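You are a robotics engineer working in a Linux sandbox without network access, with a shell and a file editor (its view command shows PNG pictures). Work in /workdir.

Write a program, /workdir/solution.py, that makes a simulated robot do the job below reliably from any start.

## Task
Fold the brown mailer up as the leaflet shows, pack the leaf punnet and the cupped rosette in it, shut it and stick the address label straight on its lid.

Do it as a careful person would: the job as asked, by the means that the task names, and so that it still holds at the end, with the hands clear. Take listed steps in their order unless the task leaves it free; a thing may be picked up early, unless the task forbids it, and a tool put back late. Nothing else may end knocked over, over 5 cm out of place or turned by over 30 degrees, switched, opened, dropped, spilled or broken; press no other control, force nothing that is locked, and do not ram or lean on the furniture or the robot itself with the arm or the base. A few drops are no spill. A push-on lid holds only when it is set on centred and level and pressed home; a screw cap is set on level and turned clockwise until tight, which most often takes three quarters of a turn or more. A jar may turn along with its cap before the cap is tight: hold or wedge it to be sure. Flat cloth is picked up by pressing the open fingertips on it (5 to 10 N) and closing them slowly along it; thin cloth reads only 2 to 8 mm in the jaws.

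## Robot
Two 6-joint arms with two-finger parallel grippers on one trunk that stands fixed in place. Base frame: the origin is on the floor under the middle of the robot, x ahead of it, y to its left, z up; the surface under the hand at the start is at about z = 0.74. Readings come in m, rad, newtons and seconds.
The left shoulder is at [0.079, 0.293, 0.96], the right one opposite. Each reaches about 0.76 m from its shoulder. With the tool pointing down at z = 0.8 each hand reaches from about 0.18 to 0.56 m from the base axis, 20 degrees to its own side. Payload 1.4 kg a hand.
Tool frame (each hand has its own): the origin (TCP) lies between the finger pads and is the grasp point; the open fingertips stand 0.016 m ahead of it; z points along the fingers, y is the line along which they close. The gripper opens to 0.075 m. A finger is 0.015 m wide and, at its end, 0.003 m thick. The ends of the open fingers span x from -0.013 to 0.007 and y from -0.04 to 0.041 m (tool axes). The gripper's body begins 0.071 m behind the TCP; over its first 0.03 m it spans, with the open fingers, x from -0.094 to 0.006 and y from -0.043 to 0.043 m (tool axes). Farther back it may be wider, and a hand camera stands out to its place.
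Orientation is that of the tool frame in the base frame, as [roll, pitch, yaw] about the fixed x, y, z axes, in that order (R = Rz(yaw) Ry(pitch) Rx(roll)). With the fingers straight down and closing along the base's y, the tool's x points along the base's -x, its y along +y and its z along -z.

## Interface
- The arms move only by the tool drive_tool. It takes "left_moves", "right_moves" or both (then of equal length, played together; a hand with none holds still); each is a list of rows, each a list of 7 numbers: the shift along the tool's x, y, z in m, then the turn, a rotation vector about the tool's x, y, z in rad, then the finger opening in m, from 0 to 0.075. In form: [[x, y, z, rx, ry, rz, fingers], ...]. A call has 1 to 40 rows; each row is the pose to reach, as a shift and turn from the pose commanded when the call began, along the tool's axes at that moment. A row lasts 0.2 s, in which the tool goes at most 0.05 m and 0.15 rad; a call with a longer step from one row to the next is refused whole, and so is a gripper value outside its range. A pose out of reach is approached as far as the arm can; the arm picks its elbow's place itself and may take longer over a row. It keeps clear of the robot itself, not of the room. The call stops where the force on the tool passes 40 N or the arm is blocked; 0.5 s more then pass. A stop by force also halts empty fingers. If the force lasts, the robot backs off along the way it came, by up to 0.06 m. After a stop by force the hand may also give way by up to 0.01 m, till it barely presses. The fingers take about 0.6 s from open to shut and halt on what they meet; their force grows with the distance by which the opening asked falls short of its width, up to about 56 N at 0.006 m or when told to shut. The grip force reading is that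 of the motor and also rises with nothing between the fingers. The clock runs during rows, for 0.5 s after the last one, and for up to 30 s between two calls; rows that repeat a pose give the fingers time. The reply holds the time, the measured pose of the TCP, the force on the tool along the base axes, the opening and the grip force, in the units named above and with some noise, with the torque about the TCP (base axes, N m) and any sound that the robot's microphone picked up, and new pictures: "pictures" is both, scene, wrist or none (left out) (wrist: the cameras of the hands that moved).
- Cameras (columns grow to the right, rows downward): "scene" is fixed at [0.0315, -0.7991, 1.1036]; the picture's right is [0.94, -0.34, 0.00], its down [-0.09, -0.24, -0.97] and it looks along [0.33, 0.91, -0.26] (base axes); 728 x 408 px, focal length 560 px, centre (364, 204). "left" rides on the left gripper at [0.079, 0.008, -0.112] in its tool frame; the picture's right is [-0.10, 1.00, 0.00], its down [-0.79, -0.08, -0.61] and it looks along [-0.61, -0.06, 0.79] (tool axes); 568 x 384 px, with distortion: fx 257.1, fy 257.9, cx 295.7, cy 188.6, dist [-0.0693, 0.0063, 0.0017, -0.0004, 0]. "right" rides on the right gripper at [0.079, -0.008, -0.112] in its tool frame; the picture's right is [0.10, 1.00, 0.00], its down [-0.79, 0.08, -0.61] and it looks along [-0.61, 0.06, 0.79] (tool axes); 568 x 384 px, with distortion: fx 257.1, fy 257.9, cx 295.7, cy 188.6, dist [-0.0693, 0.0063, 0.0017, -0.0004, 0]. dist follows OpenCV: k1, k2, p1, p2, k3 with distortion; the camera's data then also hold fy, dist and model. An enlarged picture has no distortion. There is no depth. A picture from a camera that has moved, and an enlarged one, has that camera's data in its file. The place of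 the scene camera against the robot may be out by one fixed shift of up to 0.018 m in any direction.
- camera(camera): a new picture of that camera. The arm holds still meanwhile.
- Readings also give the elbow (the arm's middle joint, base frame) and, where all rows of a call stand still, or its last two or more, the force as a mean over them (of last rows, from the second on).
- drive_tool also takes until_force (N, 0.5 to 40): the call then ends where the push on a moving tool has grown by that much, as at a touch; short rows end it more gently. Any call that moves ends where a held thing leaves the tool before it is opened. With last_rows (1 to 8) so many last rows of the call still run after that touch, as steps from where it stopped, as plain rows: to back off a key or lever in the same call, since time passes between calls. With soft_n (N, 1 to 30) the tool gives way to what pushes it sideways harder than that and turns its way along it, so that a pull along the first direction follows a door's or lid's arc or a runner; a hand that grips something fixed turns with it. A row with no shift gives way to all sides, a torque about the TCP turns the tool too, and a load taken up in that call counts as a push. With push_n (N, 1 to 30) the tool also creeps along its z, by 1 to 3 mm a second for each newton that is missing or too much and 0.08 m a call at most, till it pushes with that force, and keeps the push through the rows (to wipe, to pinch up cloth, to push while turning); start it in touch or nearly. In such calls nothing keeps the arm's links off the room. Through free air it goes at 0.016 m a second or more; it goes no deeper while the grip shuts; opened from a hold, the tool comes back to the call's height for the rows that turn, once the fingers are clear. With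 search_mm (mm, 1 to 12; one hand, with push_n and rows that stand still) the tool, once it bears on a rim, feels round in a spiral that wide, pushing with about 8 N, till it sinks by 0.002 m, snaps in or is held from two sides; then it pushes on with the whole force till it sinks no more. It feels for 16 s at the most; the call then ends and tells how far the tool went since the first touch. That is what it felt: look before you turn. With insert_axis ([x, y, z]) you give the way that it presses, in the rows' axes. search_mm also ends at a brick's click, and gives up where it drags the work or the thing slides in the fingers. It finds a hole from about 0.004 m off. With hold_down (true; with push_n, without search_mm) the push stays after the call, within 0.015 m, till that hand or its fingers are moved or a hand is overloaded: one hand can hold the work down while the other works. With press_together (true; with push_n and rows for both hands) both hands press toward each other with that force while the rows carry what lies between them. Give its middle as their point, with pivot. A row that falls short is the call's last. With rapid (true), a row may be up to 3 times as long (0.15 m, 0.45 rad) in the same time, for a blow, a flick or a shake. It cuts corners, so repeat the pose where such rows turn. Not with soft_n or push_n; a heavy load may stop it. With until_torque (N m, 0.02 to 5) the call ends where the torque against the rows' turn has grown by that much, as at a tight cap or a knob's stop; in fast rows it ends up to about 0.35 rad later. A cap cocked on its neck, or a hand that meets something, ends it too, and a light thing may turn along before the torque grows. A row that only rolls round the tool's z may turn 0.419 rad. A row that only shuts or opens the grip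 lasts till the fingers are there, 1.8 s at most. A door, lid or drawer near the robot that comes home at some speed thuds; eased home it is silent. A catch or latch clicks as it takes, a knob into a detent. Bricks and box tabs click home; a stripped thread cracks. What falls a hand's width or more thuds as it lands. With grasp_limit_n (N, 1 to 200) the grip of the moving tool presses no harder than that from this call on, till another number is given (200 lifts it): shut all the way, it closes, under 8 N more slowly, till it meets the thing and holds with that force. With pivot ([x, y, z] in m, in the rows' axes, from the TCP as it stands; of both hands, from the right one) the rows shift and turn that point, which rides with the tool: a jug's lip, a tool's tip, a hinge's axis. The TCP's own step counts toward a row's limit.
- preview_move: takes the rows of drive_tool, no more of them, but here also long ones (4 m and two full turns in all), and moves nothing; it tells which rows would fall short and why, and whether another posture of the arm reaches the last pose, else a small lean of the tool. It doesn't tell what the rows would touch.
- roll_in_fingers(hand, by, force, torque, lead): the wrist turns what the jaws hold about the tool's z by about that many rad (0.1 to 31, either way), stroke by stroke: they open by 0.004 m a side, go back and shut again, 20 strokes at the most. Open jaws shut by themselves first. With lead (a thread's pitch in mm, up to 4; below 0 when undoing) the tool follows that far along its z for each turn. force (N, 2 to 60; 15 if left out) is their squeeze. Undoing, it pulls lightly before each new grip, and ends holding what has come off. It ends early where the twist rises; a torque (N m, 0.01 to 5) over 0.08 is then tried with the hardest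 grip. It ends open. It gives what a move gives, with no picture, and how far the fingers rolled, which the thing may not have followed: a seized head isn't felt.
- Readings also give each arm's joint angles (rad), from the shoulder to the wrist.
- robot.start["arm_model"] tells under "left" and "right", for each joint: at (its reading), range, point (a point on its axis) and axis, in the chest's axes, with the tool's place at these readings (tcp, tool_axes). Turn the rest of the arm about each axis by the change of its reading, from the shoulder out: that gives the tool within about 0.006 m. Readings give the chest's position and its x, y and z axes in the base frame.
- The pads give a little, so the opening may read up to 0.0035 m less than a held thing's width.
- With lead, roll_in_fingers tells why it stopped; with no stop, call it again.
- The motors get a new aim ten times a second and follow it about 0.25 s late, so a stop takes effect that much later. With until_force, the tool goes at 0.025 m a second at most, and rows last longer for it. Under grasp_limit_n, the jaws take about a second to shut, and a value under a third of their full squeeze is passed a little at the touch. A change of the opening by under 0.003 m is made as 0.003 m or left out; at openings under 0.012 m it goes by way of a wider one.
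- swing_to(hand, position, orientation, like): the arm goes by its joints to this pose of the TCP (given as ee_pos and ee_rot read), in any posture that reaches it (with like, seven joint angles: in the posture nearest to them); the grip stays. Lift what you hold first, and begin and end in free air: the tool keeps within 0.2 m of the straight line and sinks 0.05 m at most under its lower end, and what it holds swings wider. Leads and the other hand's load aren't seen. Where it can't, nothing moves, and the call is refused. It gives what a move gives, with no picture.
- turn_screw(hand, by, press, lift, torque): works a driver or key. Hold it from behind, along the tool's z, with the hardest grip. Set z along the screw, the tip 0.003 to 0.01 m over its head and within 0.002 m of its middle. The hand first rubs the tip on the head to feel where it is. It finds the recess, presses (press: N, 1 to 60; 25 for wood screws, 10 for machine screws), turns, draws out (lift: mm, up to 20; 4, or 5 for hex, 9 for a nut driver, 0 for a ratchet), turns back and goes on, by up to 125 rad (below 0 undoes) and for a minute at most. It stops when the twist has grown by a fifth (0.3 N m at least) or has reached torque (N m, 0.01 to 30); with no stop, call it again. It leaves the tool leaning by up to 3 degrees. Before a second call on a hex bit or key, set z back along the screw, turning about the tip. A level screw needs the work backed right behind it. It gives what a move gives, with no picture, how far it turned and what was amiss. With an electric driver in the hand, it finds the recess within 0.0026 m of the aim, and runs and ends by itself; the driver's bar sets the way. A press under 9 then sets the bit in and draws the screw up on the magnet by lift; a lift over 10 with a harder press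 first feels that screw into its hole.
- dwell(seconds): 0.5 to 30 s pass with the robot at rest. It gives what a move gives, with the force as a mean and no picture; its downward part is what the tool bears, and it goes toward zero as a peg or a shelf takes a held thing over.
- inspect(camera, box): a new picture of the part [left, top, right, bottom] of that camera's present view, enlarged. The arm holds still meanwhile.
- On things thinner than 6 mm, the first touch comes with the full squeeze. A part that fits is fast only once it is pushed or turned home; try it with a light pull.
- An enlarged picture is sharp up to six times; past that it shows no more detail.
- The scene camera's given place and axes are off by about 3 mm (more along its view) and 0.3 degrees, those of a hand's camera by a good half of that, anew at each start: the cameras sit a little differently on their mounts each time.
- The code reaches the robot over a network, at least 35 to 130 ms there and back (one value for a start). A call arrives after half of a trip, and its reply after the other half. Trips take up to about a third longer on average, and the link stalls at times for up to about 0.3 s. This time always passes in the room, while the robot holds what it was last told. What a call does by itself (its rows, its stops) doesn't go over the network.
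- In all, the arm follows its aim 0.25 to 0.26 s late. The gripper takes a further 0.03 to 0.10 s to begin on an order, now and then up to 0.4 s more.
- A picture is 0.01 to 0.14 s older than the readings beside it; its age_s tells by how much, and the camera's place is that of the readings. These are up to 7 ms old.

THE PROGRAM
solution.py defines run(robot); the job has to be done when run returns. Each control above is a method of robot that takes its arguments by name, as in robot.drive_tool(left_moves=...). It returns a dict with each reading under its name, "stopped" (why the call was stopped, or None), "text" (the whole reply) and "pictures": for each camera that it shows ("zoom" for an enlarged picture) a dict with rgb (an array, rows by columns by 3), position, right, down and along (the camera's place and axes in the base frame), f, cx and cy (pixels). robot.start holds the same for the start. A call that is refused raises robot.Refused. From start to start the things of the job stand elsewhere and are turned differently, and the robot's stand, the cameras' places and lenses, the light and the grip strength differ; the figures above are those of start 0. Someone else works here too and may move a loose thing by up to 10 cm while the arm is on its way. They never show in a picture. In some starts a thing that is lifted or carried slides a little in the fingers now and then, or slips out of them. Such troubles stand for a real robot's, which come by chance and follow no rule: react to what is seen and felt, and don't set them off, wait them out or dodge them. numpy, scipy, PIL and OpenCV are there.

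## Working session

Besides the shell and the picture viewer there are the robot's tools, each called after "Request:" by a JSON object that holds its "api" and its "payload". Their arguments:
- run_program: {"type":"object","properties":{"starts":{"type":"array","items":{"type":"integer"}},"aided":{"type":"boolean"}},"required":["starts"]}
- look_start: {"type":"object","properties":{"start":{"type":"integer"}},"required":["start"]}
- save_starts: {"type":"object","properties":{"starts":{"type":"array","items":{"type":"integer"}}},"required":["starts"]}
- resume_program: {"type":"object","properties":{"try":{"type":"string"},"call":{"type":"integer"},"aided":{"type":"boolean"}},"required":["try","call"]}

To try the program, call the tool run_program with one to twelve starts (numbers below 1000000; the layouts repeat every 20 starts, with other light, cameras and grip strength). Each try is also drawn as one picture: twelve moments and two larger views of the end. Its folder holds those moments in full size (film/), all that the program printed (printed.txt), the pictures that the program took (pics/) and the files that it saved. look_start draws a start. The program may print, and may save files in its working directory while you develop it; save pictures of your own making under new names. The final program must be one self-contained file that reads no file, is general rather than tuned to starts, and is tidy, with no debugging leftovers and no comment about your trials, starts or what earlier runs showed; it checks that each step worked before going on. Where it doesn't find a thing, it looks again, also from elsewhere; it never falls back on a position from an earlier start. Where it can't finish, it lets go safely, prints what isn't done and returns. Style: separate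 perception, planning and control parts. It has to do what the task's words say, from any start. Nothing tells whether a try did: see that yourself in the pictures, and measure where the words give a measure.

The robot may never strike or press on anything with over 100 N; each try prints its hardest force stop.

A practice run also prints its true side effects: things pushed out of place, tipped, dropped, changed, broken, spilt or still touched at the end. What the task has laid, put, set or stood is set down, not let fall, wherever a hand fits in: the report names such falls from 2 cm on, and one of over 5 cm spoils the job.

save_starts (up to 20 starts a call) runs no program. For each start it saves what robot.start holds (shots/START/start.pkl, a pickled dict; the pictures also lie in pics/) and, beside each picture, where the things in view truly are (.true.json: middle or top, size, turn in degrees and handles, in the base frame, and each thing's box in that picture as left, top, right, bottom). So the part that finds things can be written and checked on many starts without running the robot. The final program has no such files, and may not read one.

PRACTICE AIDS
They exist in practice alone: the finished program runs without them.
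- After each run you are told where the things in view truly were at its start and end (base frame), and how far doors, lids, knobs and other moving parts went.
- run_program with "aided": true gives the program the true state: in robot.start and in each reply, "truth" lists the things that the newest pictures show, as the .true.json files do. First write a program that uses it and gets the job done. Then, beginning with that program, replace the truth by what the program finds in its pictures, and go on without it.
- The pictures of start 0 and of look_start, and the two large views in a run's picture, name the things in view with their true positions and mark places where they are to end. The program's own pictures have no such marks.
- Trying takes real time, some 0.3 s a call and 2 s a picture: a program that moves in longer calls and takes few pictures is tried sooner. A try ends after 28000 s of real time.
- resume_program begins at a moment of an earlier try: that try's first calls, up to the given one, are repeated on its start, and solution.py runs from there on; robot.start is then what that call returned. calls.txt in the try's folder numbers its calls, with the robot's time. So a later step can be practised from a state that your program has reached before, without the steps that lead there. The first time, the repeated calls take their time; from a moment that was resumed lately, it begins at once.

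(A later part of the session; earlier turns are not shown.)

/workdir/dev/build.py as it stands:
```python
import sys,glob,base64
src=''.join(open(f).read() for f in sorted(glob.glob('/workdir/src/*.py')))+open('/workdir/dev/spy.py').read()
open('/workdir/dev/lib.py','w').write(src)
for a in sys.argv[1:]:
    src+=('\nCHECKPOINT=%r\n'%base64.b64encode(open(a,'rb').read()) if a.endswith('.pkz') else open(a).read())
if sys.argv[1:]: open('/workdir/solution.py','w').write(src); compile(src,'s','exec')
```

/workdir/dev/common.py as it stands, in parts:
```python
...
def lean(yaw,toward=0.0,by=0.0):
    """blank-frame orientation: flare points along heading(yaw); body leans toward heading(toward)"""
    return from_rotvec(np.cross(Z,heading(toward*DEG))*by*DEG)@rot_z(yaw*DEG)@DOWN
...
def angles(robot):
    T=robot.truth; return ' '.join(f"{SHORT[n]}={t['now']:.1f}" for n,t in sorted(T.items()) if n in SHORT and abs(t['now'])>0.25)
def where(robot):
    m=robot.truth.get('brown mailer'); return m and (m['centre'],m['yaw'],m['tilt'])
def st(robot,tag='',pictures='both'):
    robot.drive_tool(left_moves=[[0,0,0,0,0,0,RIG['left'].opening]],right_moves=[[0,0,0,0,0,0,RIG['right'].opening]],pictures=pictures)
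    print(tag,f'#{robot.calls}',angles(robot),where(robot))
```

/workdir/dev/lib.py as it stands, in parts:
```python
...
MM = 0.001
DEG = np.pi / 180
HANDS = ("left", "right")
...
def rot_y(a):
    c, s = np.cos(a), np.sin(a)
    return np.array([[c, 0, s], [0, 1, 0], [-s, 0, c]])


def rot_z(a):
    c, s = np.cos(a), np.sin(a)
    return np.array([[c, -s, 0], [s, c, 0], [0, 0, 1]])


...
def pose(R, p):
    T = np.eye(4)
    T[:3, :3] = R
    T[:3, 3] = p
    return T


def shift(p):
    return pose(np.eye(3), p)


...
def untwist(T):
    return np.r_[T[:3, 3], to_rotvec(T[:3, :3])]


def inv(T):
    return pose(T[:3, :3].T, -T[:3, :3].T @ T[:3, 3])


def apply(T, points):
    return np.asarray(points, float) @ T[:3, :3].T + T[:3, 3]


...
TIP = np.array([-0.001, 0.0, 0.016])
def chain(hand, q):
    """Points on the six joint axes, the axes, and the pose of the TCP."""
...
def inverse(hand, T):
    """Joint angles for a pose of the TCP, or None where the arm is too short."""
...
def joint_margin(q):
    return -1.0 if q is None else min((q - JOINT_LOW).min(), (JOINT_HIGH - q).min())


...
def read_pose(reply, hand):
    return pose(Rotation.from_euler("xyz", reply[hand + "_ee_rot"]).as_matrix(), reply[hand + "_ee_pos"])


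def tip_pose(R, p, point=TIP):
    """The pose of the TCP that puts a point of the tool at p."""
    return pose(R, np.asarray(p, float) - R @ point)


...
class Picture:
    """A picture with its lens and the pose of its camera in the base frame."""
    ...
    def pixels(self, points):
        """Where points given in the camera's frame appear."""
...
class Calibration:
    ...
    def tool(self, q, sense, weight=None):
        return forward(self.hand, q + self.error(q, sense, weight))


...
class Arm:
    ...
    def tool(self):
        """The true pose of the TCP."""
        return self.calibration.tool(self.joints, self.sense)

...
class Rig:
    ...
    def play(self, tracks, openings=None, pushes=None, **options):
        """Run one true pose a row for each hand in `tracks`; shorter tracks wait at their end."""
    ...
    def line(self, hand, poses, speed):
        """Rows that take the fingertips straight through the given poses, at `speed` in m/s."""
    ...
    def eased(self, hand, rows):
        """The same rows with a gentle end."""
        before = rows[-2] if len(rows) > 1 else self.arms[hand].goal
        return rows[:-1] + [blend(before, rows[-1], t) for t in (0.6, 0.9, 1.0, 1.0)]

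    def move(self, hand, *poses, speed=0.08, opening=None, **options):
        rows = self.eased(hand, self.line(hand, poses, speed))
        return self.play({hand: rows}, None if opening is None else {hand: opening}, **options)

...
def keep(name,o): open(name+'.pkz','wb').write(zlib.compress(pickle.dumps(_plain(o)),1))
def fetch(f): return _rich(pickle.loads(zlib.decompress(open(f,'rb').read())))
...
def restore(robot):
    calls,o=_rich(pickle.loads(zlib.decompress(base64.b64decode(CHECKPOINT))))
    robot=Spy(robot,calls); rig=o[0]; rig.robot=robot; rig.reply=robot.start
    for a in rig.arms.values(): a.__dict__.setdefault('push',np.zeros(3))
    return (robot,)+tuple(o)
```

View /workdir/dev/a.png

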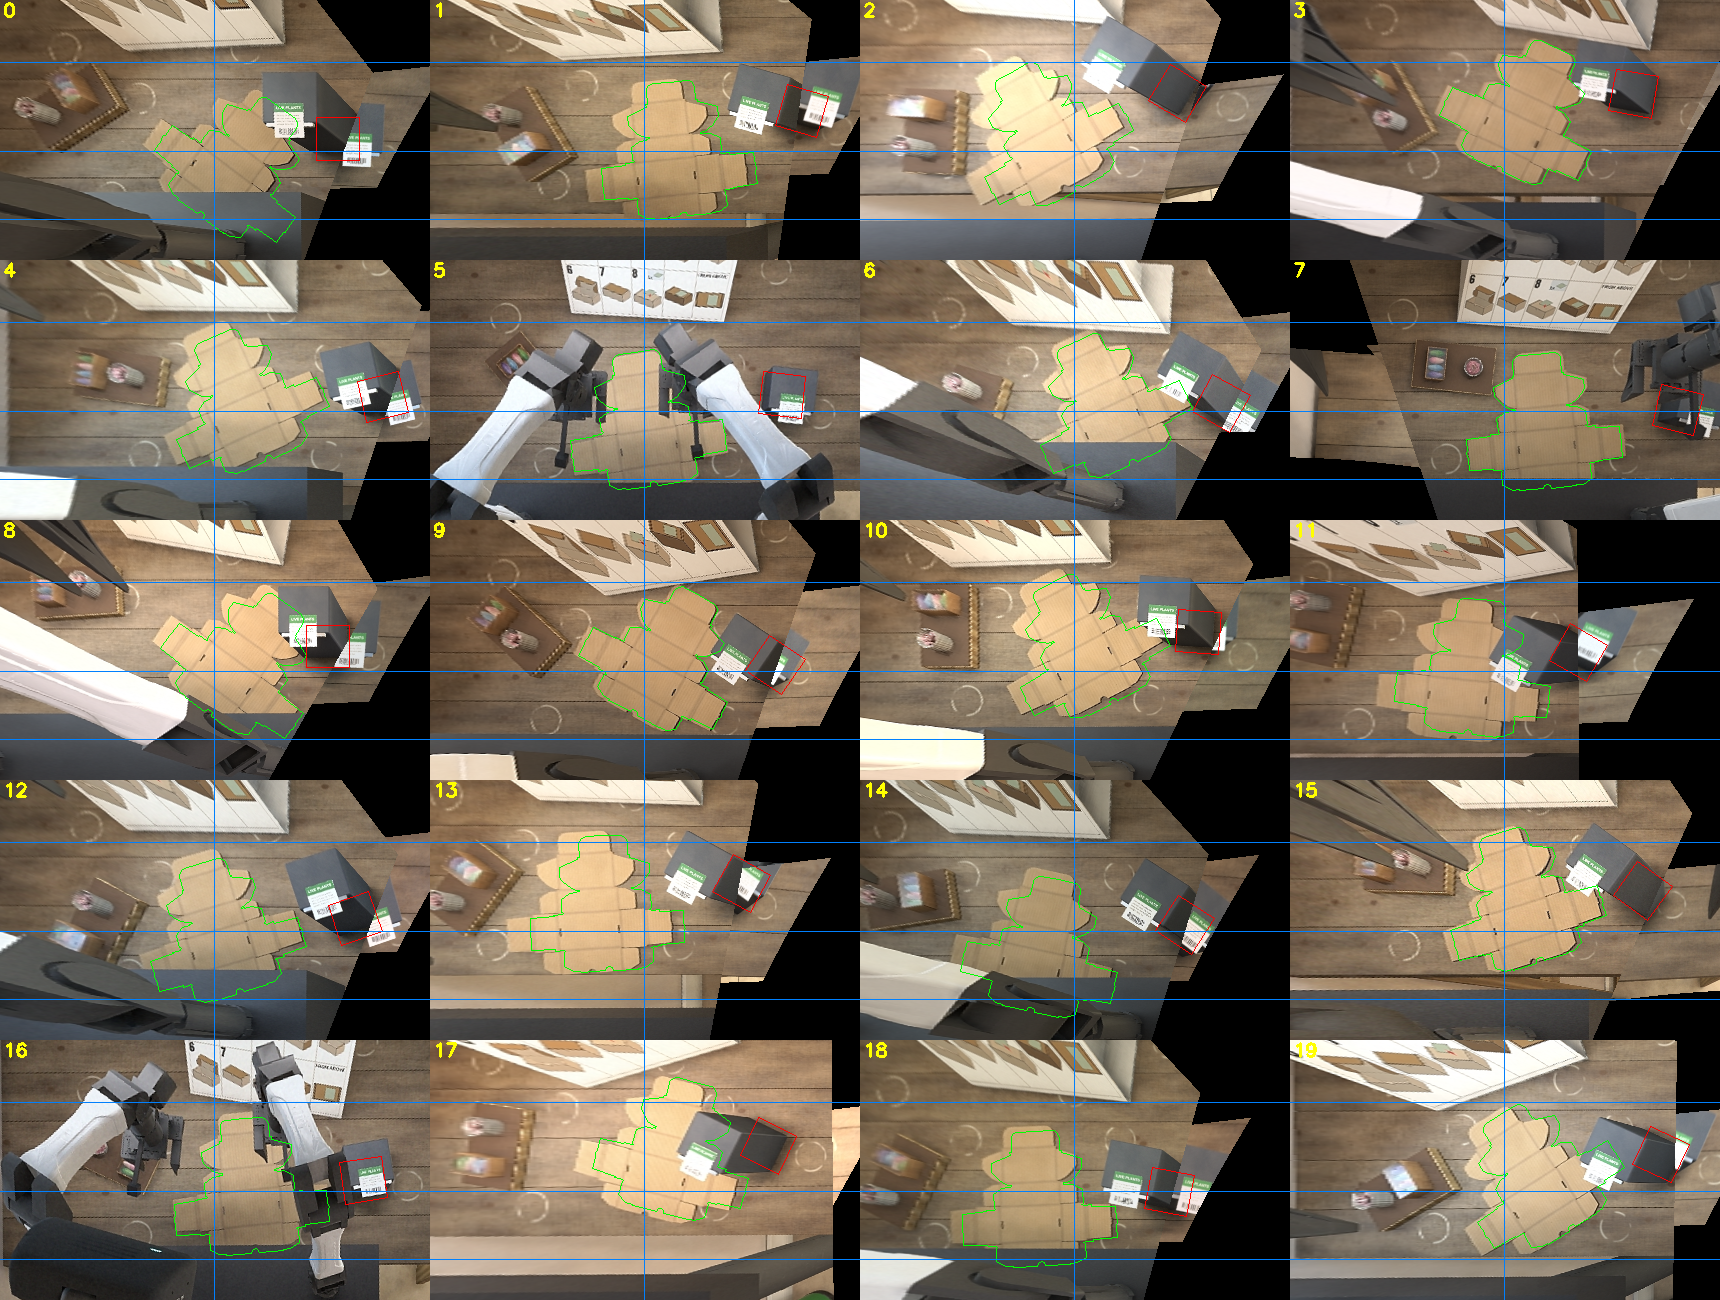

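```bash
cd /workdir; cat > dev/e6.py <<'E'
def run(robot):
    global RIG
    robot,rig,B=restore(robot); RB=B[:3,:3]; RIG=rig
    def P(R,p,pt=TIP): return B@tip_pose(R,np.array(p)*MM,pt)
    def loc(h,pt=TIP): return apply(inv(B)@rig[h].tool(),pt)*1000
    h='right'; arm=rig[h]; g=0.05; F=TIP+[0,np.sign(lean(90)[0,1])*g/2,0]; v=-26; R=lean(90,0,20)
    rig.play({h:rig.eased(h,rig.line(h,[P(R,[190,v,8],F)],0.03))},None,{h:[0,0,0]})
    rig.play({h:rig.eased(h,rig.line(h,[P(R,[175,v,30],F)],0.04))})
    rig.play({h:rig.eased(h,rig.line(h,[P(R,[165,v,45],F)],0.04))},pictures='wrist'); print(angles(robot))
    rig.play({h:rig.line(h,[P(R,[225,v,40],F)],0.04)},pictures='wrist'); print('rel',angles(robot))
    R=lean(90,0,35)
    rig.play({h:rig.line(h,[P(R,[235,-20,40]),P(R,[225,-20,4])],0.06)},{h:0.0})
    def arc(a,r=40): return P(R,[153+r*np.cos(a*DEG),-10,2+r*np.sin(a*DEG)])
    rig.move(h,arc(5,55),speed=0.04); last=5
    for a in (30,50,80,110,130,150,165,175):
        rig.play({h:rig.eased(h,rig.line(h,[arc(b) for b in np.linspace(last,a,8)],0.04))},pictures='wrist'); print(a,loc(h),arm.force,angles(robot))
        last=max(5,a-85)
        rig.play({h:rig.eased(h,rig.line(h,[arc(b,45) for b in np.linspace(a,last,8)],0.06))},pictures='wrist'); print('   back',last,angles(robot))
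    robot.dwell(seconds=20); st(robot,'later')
    rig.move(h,P(R,[200,-10,90]),P(R,[115,-10,90]),P(R,[115,-10,50]))
    R=lean(90,0,0)
    for u in (150,165,180):
        rig.move(h,P(R,[u,-10,42]),speed=0.04,pictures='wrist'); print('out',u,angles(robot))
        rig.move(h,P(R,[u-35,-10,50]),speed=0.04,pictures='wrist'); print('  rel',angles(robot))
E
python3 dev/build.py runs/012_start1/ck_under.pkz dev/common.py dev/e6.py
```

```text
(no output)
```

Request:
{"api": "resume_program", "payload": {"try": "012_start1", "call": 56, "aided": true}}

```text
start 1: the program ran to its end; ended at 212 s after 31 calls; force stops 0; side effects: post box is still touched; picture: runs/014_start1/film.png
truly, at the start (base frame, m): brown mailer middle [0.282, -0.097, 0.741], turned -84.0 degrees; leaf punnet middle [0.357, 0.23, 0.76], turned -59.0 degrees; brown mailer inside top [0.286, -0.096, 0.743], turned -84.0 degrees; cupped rosette middle [0.442, 0.282, 0.763], turned -59.0 degrees; address label middle [0.419, -0.427, 0.815], turned -106.0 degrees; brown mailer right back ear middle [0.371, -0.189, 0.741], turned to 0.0 degrees (shut 90.0, open 0.0); brown mailer right outer wall middle [0.294, -0.211, 0.741], turned to -0.0 degrees (shut 90.0, open 0.0); brown mailer left inner wall middle [0.264, 0.086, 0.741], turned to -0.0 degrees (shut 90.0, open 0.0); brown mailer right wall top middle [0.298, -0.246, 0.741], turned to -0.0 degrees (shut 90.0, open 0.0); brown mailer left wall top middle [0.267, 0.052, 0.741], turned to -0.0 degrees (shut 90.0, open 0.0); brown mailer back wall middle [0.363, -0.088, 0.741], turned to -0.0 degrees (shut 90.0, open 0.0); brown mailer right inner wall middle [0.301, -0.28, 0.741], turned to -0.0 degrees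 (shut 90.0, open 0.0); brown mailer right lid wing middle [0.45, -0.175, 0.741], turned to 0.0 degrees (shut 90.0, open 0.0); brown mailer left outer wall middle [0.271, 0.018, 0.741], turned to -0.0 degrees (shut 90.0, open 0.0); brown mailer left back ear middle [0.351, 0.012, 0.741], turned to 0.0 degrees (shut 90.0, open 0.0); brown mailer right front ear middle [0.214, -0.206, 0.741], turned to -0.0 degrees (shut 90.0, open 0.0)
truly, at the end (base frame, m): brown mailer middle [0.285, -0.09, 0.741], turned -84.0 degrees; brown mailer inside top [0.289, -0.09, 0.743], turned -84.0 degrees; cupped rosette middle [0.442, 0.282, 0.763], turned -59.0 degrees; address label middle [0.419, -0.427, 0.815], turned -106.0 degrees; brown mailer right inner wall middle [0.302, -0.245, 0.783], turned to 15.8 degrees (shut 90.0, open 0.0); brown mailer right wall top middle [0.301, -0.237, 0.75], turned to 57.4 degrees (shut 90.0, open 0.0); brown mailer right outer wall middle [0.297, -0.205, 0.744], turned to 5.3 degrees (shut 90.0, open 0.0); brown mailer front wall middle [0.205, -0.099, 0.742], turned to 0.0 degrees (shut 90.0, open 0.0); brown mailer back wall middle [0.365, -0.082, 0.742], turned to 0.0 degrees (shut 90.0, open 0.0); brown mailer left outer wall middle [0.273, 0.024, 0.742], turned to 0.0 degrees (shut 90.0, open 0.0); brown mailer right front ear middle [0.217, -0.2, 0.742], turned to 0.0 degrees (shut 90.0, open 0.0); brown mailer left front ear middle [0.196, 0.002, 0.742], turned to 0.0 degrees (shut 90.0, open 0.0); brown mailer left back ear middle [0.353, 0.019, 0.742], turned to 0.0 degrees (shut 90.0, open 0.0); brown mailer right back ear middle [0.375, -0.183, 0.742], turned to 0.0 degrees (shut 90.0, open 0.0); brown mailer lid middle [0.444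, -0.073, 0.742], turned to -0.0 degrees (shut 90.0, open 0.0); brown mailer left lid wing middle [0.433, 0.021, 0.742], turned to 0.0 degrees (shut 90.0, open 0.0)
truly, parts that move: brown mailer right back ear turns from 90 (shut) to 0 (open) degrees: 0 at the start, 0 to 0 on the way, 0 at the end; brown mailer right outer wall turns from 90 (shut) to 0 (open) degrees: -0 at the start, -0 to 30.2 on the way, 5.3 at the end; brown mailer left inner wall turns from 90 (shut) to 0 (open) degrees: -0 at the start, -0 to -0 on the way, -0 at the end; brown mailer right wall top turns from 90 (shut) to 0 (open) degrees: -0 at the start, -0.1 to 147.1 on the way, 57.4 at the end; brown mailer left wall top turns from 90 (shut) to 0 (open) degrees: -0 at the start, -0 to -0 on the way, -0 at the end; brown mailer back wall turns from 90 (shut) to 0 (open) degrees: -0 at the start, -0 to -0 on the way, 0 at the end; brown mailer right inner wall turns from 90 (shut) to 0 (open) degrees: -0 at the start, -0 to 44.9 on the way, 15.8 at the end; brown mailer right lid wing turns from 90 (shut) to 0 (open) degrees: 0 at the start, 0 to 0 on the way, 0 at the end
ri=35.5 rt=12.8
rel ri=13.8
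30 [208.19 -14.51  17.14] [ 1.6 -9.5  1.5] ri=24.0 rt=3.3
   back 5 ri=13.1
50 [185.63 -11.39  28.73] [ 1.7 -4.1 -0.6] ri=36.9 ro=2.1 rt=12.8
   back 5 ri=22.6 rt=4.3
80 [164.48 -11.28  37.14] [ 2.2 -3.   0.5] ri=44.9 ro=10.6 rt=13.7
   back 5 ri=25.7 ro=0.5 rt=3.6
110 [146.72  -8.31  35.25] [ 1.8 -4.3  0.2] ri=34.7 ro=30.2 rt=8.7
   back 25 ri=21.7 ro=12.2 rt=1.6
130 [148.86  -8.2   27.46] [  0.4 -12.5   5.8] ri=41.0 ro=23.0 rt=12.5
   back 45 ri=24.8 ro=15.7 rt=3.1
150 [152.29  -8.69  10.32] [  0.4 -13.8   5.5] ri=42.5 ro=6.2 rt=31.5
   back 65 ri=24.2 ro=15.3 rt=16.2
165 [151.09  -8.73   4.07] [  0.1 -16.8  10.2] ri=31.0 rt=49.8
   back 80 ri=23.7 ro=12.9 rt=26.0
175 [114.19 -10.33   5.32] [ 1.9 -0.3  3.8] ri=33.3 rt=147.1
   back 90 ri=22.0 ro=6.1 rt=77.4
later #80 ri=22.0 ro=6.1 rt=77.4 ([0.285, -0.09, 0.741], -84.0, 0)
out 150 ri=17.5 ro=2.6 rt=56.5
  rel ri=17.5 ro=5.4 rt=59.8
out 165 ri=14.1 ro=2.1 rt=40.2
  rel ri=15.9 ro=5.4 rt=59.7
out 180 ri=12.2 rt=31.6
  rel ri=15.8 ro=5.3 rt=57.4
```

```bash
cd /workdir
cat > src/b_body.py <<'E'


# ======================================================================
# The robot's shape, as balls
# ======================================================================

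def ball_row(a, b, count):
    """Evenly spaced balls (x, y, z, radius) from a to b, given in mm."""
    return np.linspace(a, b, count) * MM


FINGER_BALLS = np.vstack([
    ball_row((-1, 1.5, 12, 4.5), (-3, 5, -17, 7.5), 5), ball_row((-5, 7, -28, 9.5), (-8, 12, -58, 13), 3),
    ball_row((-10, 2, 4, 4.5), (-33, 5, -21, 6), 5), ball_row((-19, 5, -18, 8), (-30, 11, -56, 13), 3),
    ball_row((-40, 6, -32, 8), (-58, 9, -50, 10), 3), ball_row((-52, 12, -60, 12), (-88, 11, -61, 10), 3)])
PALM_BALLS = np.vstack([
    *(ball_row((-82, y, -80, 14), (-6, y, -80, 14), 5) for y in (-30, 0, 30)),
    ball_row((-44, 0, -105, 33), (-44, 0, -166, 35), 3), ball_row((-82, 0, -98, 16), (-82, 0, -98, 16), 1)])
CAMERA_BALLS = {hand: np.vstack([ball_row((0, 0, -118, 9), (62, 6 * side, -120, 8), 5),
                                 ball_row((82, 8 * side, -120, 17), (82, 8 * side, -120, 17), 1)])
                for hand, side in (("left", 1), ("right", -1))}
WRIST_BALLS = np.vstack([ball_row((72, 0, 0, 40), (62, 0, 35, 40), 2), ball_row((0, 0, 74, 46), (30, 0, 60, 40), 2)])


def hand_balls(hand, opening):
    """The gripper in its tool frame."""
    finger = FINGER_BALLS + [0, opening / 2, 0, 0]
    return np.vstack([finger, finger * [1, -1, 1, 1], PALM_BALLS, CAMERA_BALLS[hand]])


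def moved_balls(T, balls):
    return np.c_[apply(T, balls[:, :3]), balls[:, 3]]


def arm_balls(hand, q, opening):
    """Gripper, wrist, forearm and upper arm in the base frame."""
    points, directions, T = chain(hand, q)
    wrist = pose(np.column_stack([-directions[4], directions[3], np.cross(-directions[4], directions[3])]), points[4])
    knuckle = points[2] + 0.06 * rot_z(q[0]) @ rot_y(q[1] + q[2] - np.pi / 2)[:, 2]
    return np.vstack([moved_balls(T, hand_balls(hand, opening)), moved_balls(wrist, WRIST_BALLS),
                      np.linspace([*knuckle, 0.042], [*points[3], 0.038], 6),
                      np.linspace([*points[1], 0.05], [*points[2], 0.05], 5)])


def gap_between(a, b):
    """The least distance between two sets of balls."""
    return (np.linalg.norm(a[:, None, :3] - b[None, :, :3], axis=2) - a[:, 3:] - b[:, 3]).min()


class Block:
    """An obstacle: a box with a pose and half sizes."""

    def __init__(self, T, half):
        self.pose, self.half = T, np.asarray(half, float)

    def gap(self, balls):
        beyond = np.abs(apply(inv(self.pose), balls[:, :3]) - np.zeros(3)) - self.half
        return (np.linalg.norm(np.maximum(beyond, 0), axis=1) + np.minimum(beyond.max(1), 0) - balls[:, 3]).min()
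E
python3 dev/build.py; cd dev; cat > ov.py <<'E'
from lib import *
import json
def draw(p,balls,col=(0,255,0),im=None):
    im=np.ascontiguousarray(p.rgb[:,:,::-1]) if im is None else im
    c=apply(inv(p.pose),balls[:,:3]); px=p.pixels(c); m=np.zeros(im.shape[:2],np.uint8)
    for q,d,r in zip(px,c[:,2],balls[:,3]):
        if d>0.02: cv2.circle(m,tuple(int(x) for x in q),int(r/d*p.focal[0]),1,-1)
    cv2.drawContours(im,cv2.findContours(m,cv2.RETR_LIST,cv2.CHAIN_APPROX_NONE)[0],-1,col,1); return im
if __name__=='__main__':
    ims=[]
    for f,g in (('y0.075',.075),('x0.075',.075),('x0.0',0)):
        z1,z2,T,w=fetch(f'../runs/005_start1/por_{f}.pkz'); ims.append(draw(z1,arm_balls('right',inverse('right',T),g)))
    for s in (0,5,13):
        st=pickle.load(open(f'../shots/{s}/start.pkl','rb')); p=Picture(st['pictures']['scene']); im=None
        for h in HANDS: im=draw(p,arm_balls(h,inverse(h,read_pose(st,h)),.075),im=im)
        ims.append(im)
    cv2.imwrite('a.png',np.vstack([np.hstack(ims[i*2:i*2+2]) for i in range(3)]))
E
python3 ov.py
```

```text
(no output)
```

View /workdir/dev/a.png

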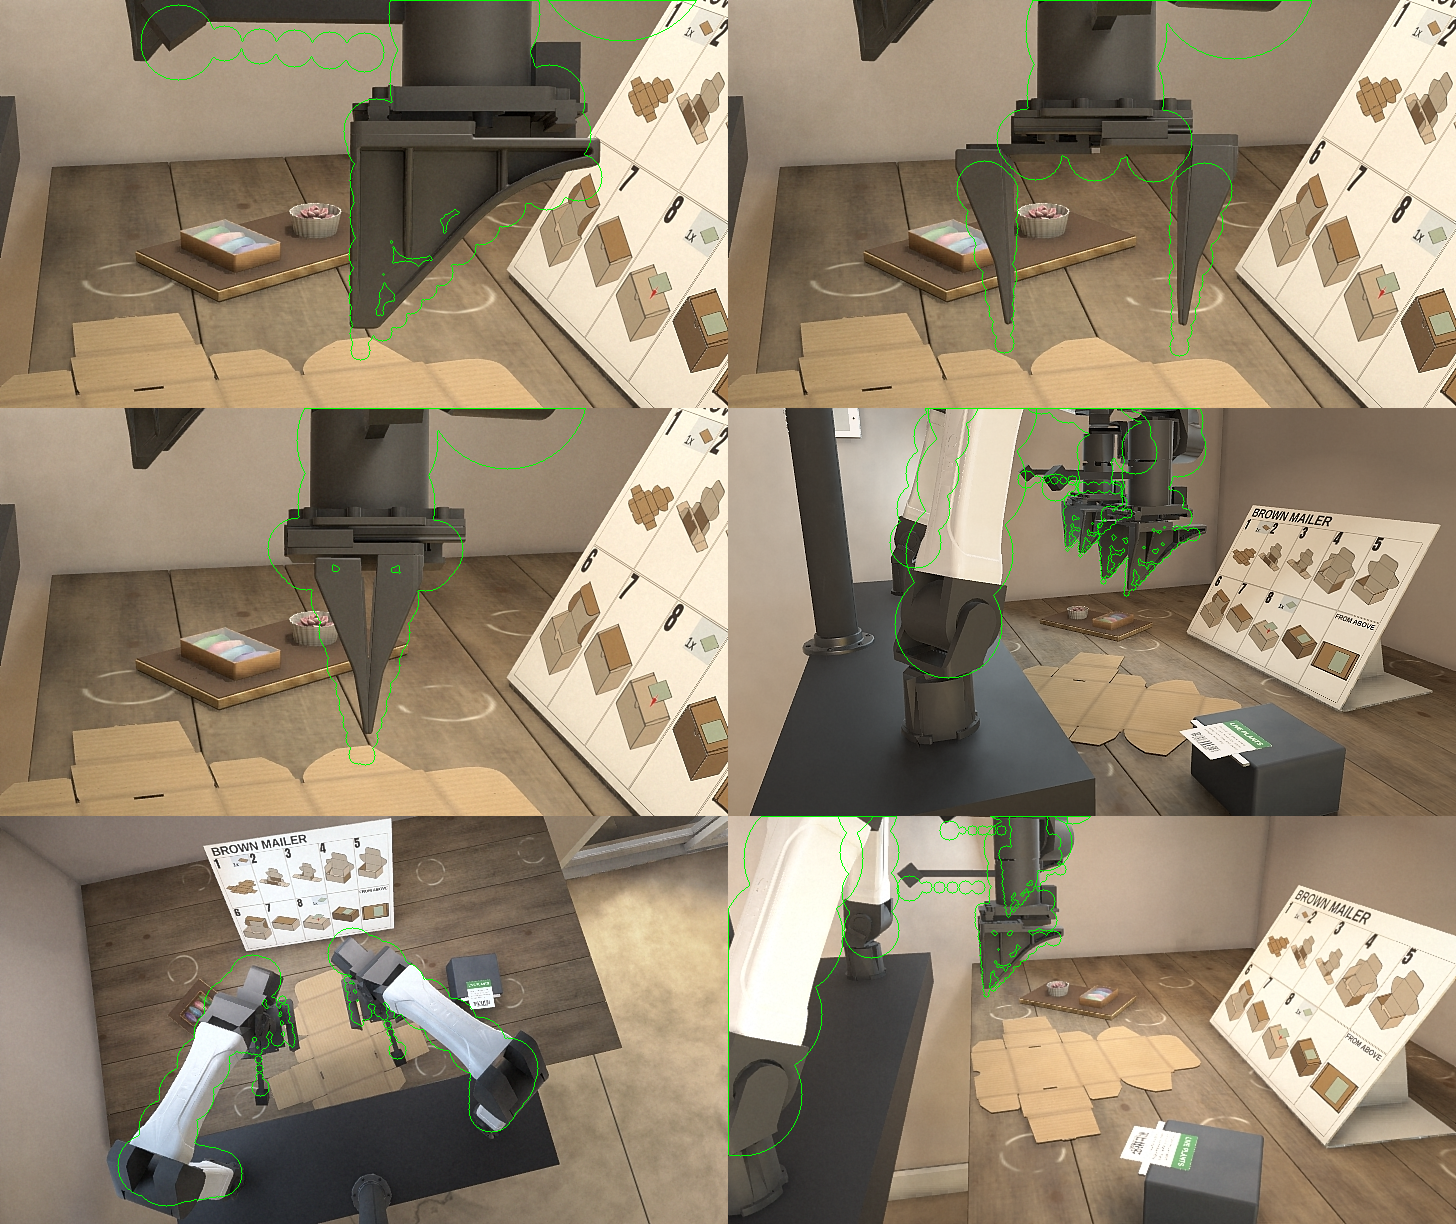

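```bash
cd /workdir; cat > dev/e7.py <<'E'
def run(robot):
    robot,rig,B=restore(robot); rng=np.random.default_rng(1); log=[]
    h='right'; arm=rig[h]
    while len(log)<160:
        R=rot_z(-np.pi/2)@lean(rng.uniform(20,260),rng.uniform(-180,20),rng.uniform(0,60)); p=np.array([0.45,rng.uniform(-0.25,0.02),rng.uniform(0.73,0.86)])
        Ts=[tip_pose(R,p-[0.007*k,0,0]) for k in range(40)]
        Ts=[T for T in Ts if joint_margin(inverse(h,T))>0.02]
        if len(Ts)<20: continue
        try: r=robot._r.preview_move(right_moves=[[*map(float,untwist(inv(arm.commanded)@T)),0.04] for T in Ts])
        except robot.Refused as e: print(e); continue
        log.append((Ts,r['text']))
        if len(log)<3: print({k:v for k,v in r.items() if k!='pictures'})
    keep('probe',log)
E
python3 dev/build.py runs/005_start1/ck_cal.pkz dev/common.py dev/e7.py
```

```text
(no output)
```

Request:
{"api": "resume_program", "payload": {"try": "005_start1", "call": 39}}

```text
start 1: the program ran to its end; ended at 96 s after 160 calls; force stops 0; side effects: none; picture: runs/015_start1/film.png
truly, at the start (base frame, m): brown mailer middle [0.282, -0.097, 0.741], turned -84.0 degrees; leaf punnet middle [0.357, 0.23, 0.76], turned -59.0 degrees; brown mailer inside top [0.286, -0.096, 0.743], turned -84.0 degrees; cupped rosette middle [0.442, 0.282, 0.763], turned -59.0 degrees; address label middle [0.419, -0.427, 0.815], turned -106.0 degrees; brown mailer right back ear middle [0.371, -0.189, 0.741], turned to 0.0 degrees (shut 90.0, open 0.0); brown mailer right outer wall middle [0.294, -0.211, 0.741], turned to -0.0 degrees (shut 90.0, open 0.0); brown mailer left inner wall middle [0.264, 0.086, 0.741], turned to -0.0 degrees (shut 90.0, open 0.0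); brown mailer right wall top middle [0.298, -0.246, 0.741], turned to -0.0 degrees (shut 90.0, open 0.0); brown mailer left wall top middle [0.267, 0.052, 0.741], turned to -0.0 degrees (shut 90.0, open 0.0); brown mailer back wall middle [0.363, -0.088, 0.741], turned to -0.0 degrees (shut 90.0, open 0.0); brown mailer right inner wall middle [0.301, -0.28, 0.741], turned to -0.0 degrees (shut 90.0, open 0.0); brown mailer right lid wing middle [0.45, -0.175, 0.741], turned to 0.0 degrees (shut 90.0, open 0.0); brown mailer left outer wall middle [0.271, 0.018, 0.741], turned to -0.0 degrees (shut 90.0, open 0.0); brown mailer left back ear middle [0.351, 0.012, 0.741], turned to 0.0 degrees (shut 90.0, open 0.0); brown mailer right front ear middle [0.214, -0.206, 0.741], turned to -0.0 degrees (shut 90.0, open 0.0)
truly, at the end (base frame, m): brown mailer middle [0.282, -0.097, 0.741], turned -84.0 degrees; leaf punnet middle [0.357, 0.23, 0.76], turned -59.0 degrees; brown mailer inside top [0.286, -0.096, 0.743], turned -84.0 degrees; cupped rosette middle [0.442, 0.282, 0.763], turned -59.0 degrees; address label middle [0.419, -0.427, 0.815], turned -106.0 degrees; brown mailer right inner wall middle [0.301, -0.28, 0.741], turned to -0.0 degrees (shut 90.0, open 0.0); brown mailer right wall top middle [0.298, -0.246, 0.741], turned to -0.0 degrees (shut 90.0, open 0.0); brown mailer right outer wall middle [0.294, -0.211, 0.741], turned to -0.0 degrees (shut 90.0, open 0.0); small brown potting board middle [0.4, 0.256, 0.746], turned -59.0 degrees; brown mailer right back ear middle [0.371, -0.189, 0.741], turned to 0.0 degrees (shut 90.0, open 0.0); brown mailer right front ear middle [0.214, -0.206, 0.741], turned to -0.0 degrees (shut 90.0, open 0.0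); brown mailer right lid wing middle [0.45, -0.175, 0.741], turned to 0.0 degrees (shut 90.0, open 0.0); brown mailer left inner wall middle [0.264, 0.086, 0.741], turned to -0.0 degrees (shut 90.0, open 0.0); brown mailer back wall middle [0.363, -0.088, 0.741], turned to -0.0 degrees (shut 90.0, open 0.0); label feeder middle [0.464, -0.439, 0.777], turned -106.0 degrees; brown mailer front wall middle [0.203, -0.105, 0.741], turned to -0.0 degrees (shut 90.0, open 0.0)
truly, parts that move: brown mailer right back ear turns from 90 (shut) to 0 (open) degrees: 0 at the start, 0 to 0 on the way, 0 at the end; brown mailer right outer wall turns from 90 (shut) to 0 (open) degrees: -0 at the start, -0 to -0 on the way, -0 at the end; brown mailer left inner wall turns from 90 (shut) to 0 (open) degrees: -0 at the start, -0 to -0 on the way, -0 at the end; brown mailer right wall top turns from 90 (shut) to 0 (open) degrees: -0 at the start, -0 to -0 on the way, -0 at the end; brown mailer left wall top turns from 90 (shut) to 0 (open) degrees: -0 at the start, -0 to -0 on the way, -0 at the end; brown mailer back wall turns from 90 (shut) to 0 (open) degrees: -0 at the start, -0 to -0 on the way, -0 at the end; brown mailer right inner wall turns from 90 (shut) to 0 (open) degrees: -0 at the start, -0 to -0 on the way, -0 at the end; brown mailer right lid wing turns from 90 (shut) to 0 (open) degrees: 0 at the start, 0 to 0 on the way, 0 at the end
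{'stopped': None, 'text': "right hand would fall short: row 35, 36, 37, 38, 39, 40 (row 35: the arm would meet the robot's body; short by 0.005 m and 0.0 rad; no clear posture reaches the last pose from here)", 'right hand would fall short': "row 35, 36, 37, 38, 39, 40 (row 35: the arm would meet the robot's body; short by 0.005 m and 0.0 rad; no clear posture reaches the last pose from here)"}
{'stopped': None, 'text': "right hand would fall short: row 28, 29, 30, 31, 32, 33, 34, 35, 36, 37, 38, 39, 40 (row 28: the arm would meet the robot's body; short by 0.004 m and 0.0 rad; no clear posture reaches the last pose from here)", 'right hand would fall short': "row 28, 29, 30, 31, 32, 33, 34, 35, 36, 37, 38, 39, 40 (row 28: the arm would meet the robot's body; short by 0.004 m and 0.0 rad; no clear posture reaches the last pose from here)"}
```

```bash
cd /workdir/dev; cat > pr.py <<'E'
from lib import *
import re
log=fetch('../runs/015_start1/probe.pkz'); D=[]
for Ts,t in log:
    m=re.search(r'\(row (\d+): ([^;]*); short by ([\d.]+)',t)
    if not m: D.append((Ts[-1],False)); continue
    k=int(m[1])-1
    if 'body' not in m[2]: print(k,m[2]); continue
    if k==0: continue
    D.append((shift([min(float(m[3]),0.007),0,0])@Ts[k],True))
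balls=[arm_balls('right',inverse('right',T),0.04)[:-5] for T,_ in D]; hit=np.array([h for _,h in D]); print(hit.sum(),len(D))
def gaps(x):
    b=Block(shift([x[0]-0.2,0,(x[1]+x[2])/2]),[0.2,0.6,(x[2]-x[1])/2]); return np.array([b.gap(a) for a in balls])-x[3]
r=least_squares(lambda x:np.where(hit,gaps(x),np.minimum(gaps(x),0)),[0.16,0.84,0.893,0.01],loss='soft_l1',f_scale=0.005); print(r.x*1000)
g=gaps(r.x); print(np.percentile(g[hit]*1000,[0,5,25,50,75,95,100]),np.sort(g[~hit]*1000)[:8])
x=r.x; b=Block(shift([x[0]-0.2,0,(x[1]+x[2])/2]),[0.2,0.6,(x[2]-x[1])/2])
from collections import defaultdict
d=defaultdict(list)
for a,h,gg in zip(balls,hit,g):
    if h: d[int(np.argmin([b.gap(a[i:i+1]) for i in range(len(a))]))].append(round(gg*1000))
n=len(FINGER_BALLS); print(n,2*n,2*n+len(PALM_BALLS),2*n+len(PALM_BALLS)+6)
for k in sorted(d): print(k,sorted(d[k]))
E
python3 pr.py
```

```text
4 the arm would meet the other arm
153 158
[214.19 780.7  894.49 -38.78]
[-20.08 -12.51  -6.24   1.33   4.1    9.22  16.55] [-10.68  -8.23  -4.75  -3.18   0.84]
22 44 63 69
0 [1, 4, 13]
1 [-2, 2]
2 [-4, -2, 2, 6]
4 [-1, 3, 7]
6 [-3, 3, 4, 5, 5, 7]
7 [-6, -4, 1, 2, 2, 3, 5, 6, 9, 10]
8 [5]
10 [4]
11 [1]
16 [0, 3, 3]
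18 [12]
20 [6, 10]
21 [-9, 2, 7, 7]
22 [4, 6]
23 [1]
24 [0]
25 [-6]
27 [-6, -5, 0]
28 [-4, 2, 6]
29 [-4, 1, 2, 4, 4, 5, 6, 8]
47 [3]
48 [-12, -1, 0, 2, 3, 3, 4, 4, 7, 7, 8]
54 [-6, -4, -3, -1, 0, 0, 0, 2, 3, 4, 4, 4, 4, 4, 7, 7]
55 [2]
56 [-1]
58 [-18, -12, -4, -2, 0, 2, 2, 2, 4, 7, 8, 9, 9, 9]
59 [-13, -1]
60 [-16, -9, 2]
61 [-20, -19, -17, -15, -12, -10, -10, -10]
67 [12]
68 [-13, -12, -12, -12, -11, -10, -10, -10, -10, -9, -9, -9, -9, -8, -8, -8, -8, -7, -7, -7, -7, -6, -6, -4, -3, -2, -2, -2, 1, 2, 2, 3, 3, 3, 17]
```

```bash
cd /workdir/dev; cat >> pr.py <<'E'
im=np.full((700,1400,3),255,np.uint8)
for j,(a,h) in enumerate(zip(balls,hit)):
    for x,y,z,r in a:
        cv2.circle(im,(int((x-0.0)*2000),int((1.02-z)*2000)),int(r*2000),(200,200,200),-1)
    for x,y,z,r in a:
        if 0.8<z<0.92: cv2.circle(im,(int(700+x*1500),int((0.05-y)*1500)),int(r*1500),(200,200,200),-1)
for x in np.arange(0.05,0.3,0.05): cv2.line(im,(int(x*2000),0),(int(x*2000),700),(255,0,0),1); cv2.putText(im,f'{x:.2f}',(int(x*2000),690),0,0.5,(0,0,255))
for z in np.arange(0.7,1.0,0.05): cv2.line(im,(0,int((1.02-z)*2000)),(700,int((1.02-z)*2000)),(255,0,0),1); cv2.putText(im,f'{z:.2f}',(0,int((1.02-z)*2000)),0,0.5,(0,0,255))
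cv2.imwrite('a.png',im)
E
python3 pr.py >/dev/null
```

```text
(no output)
```

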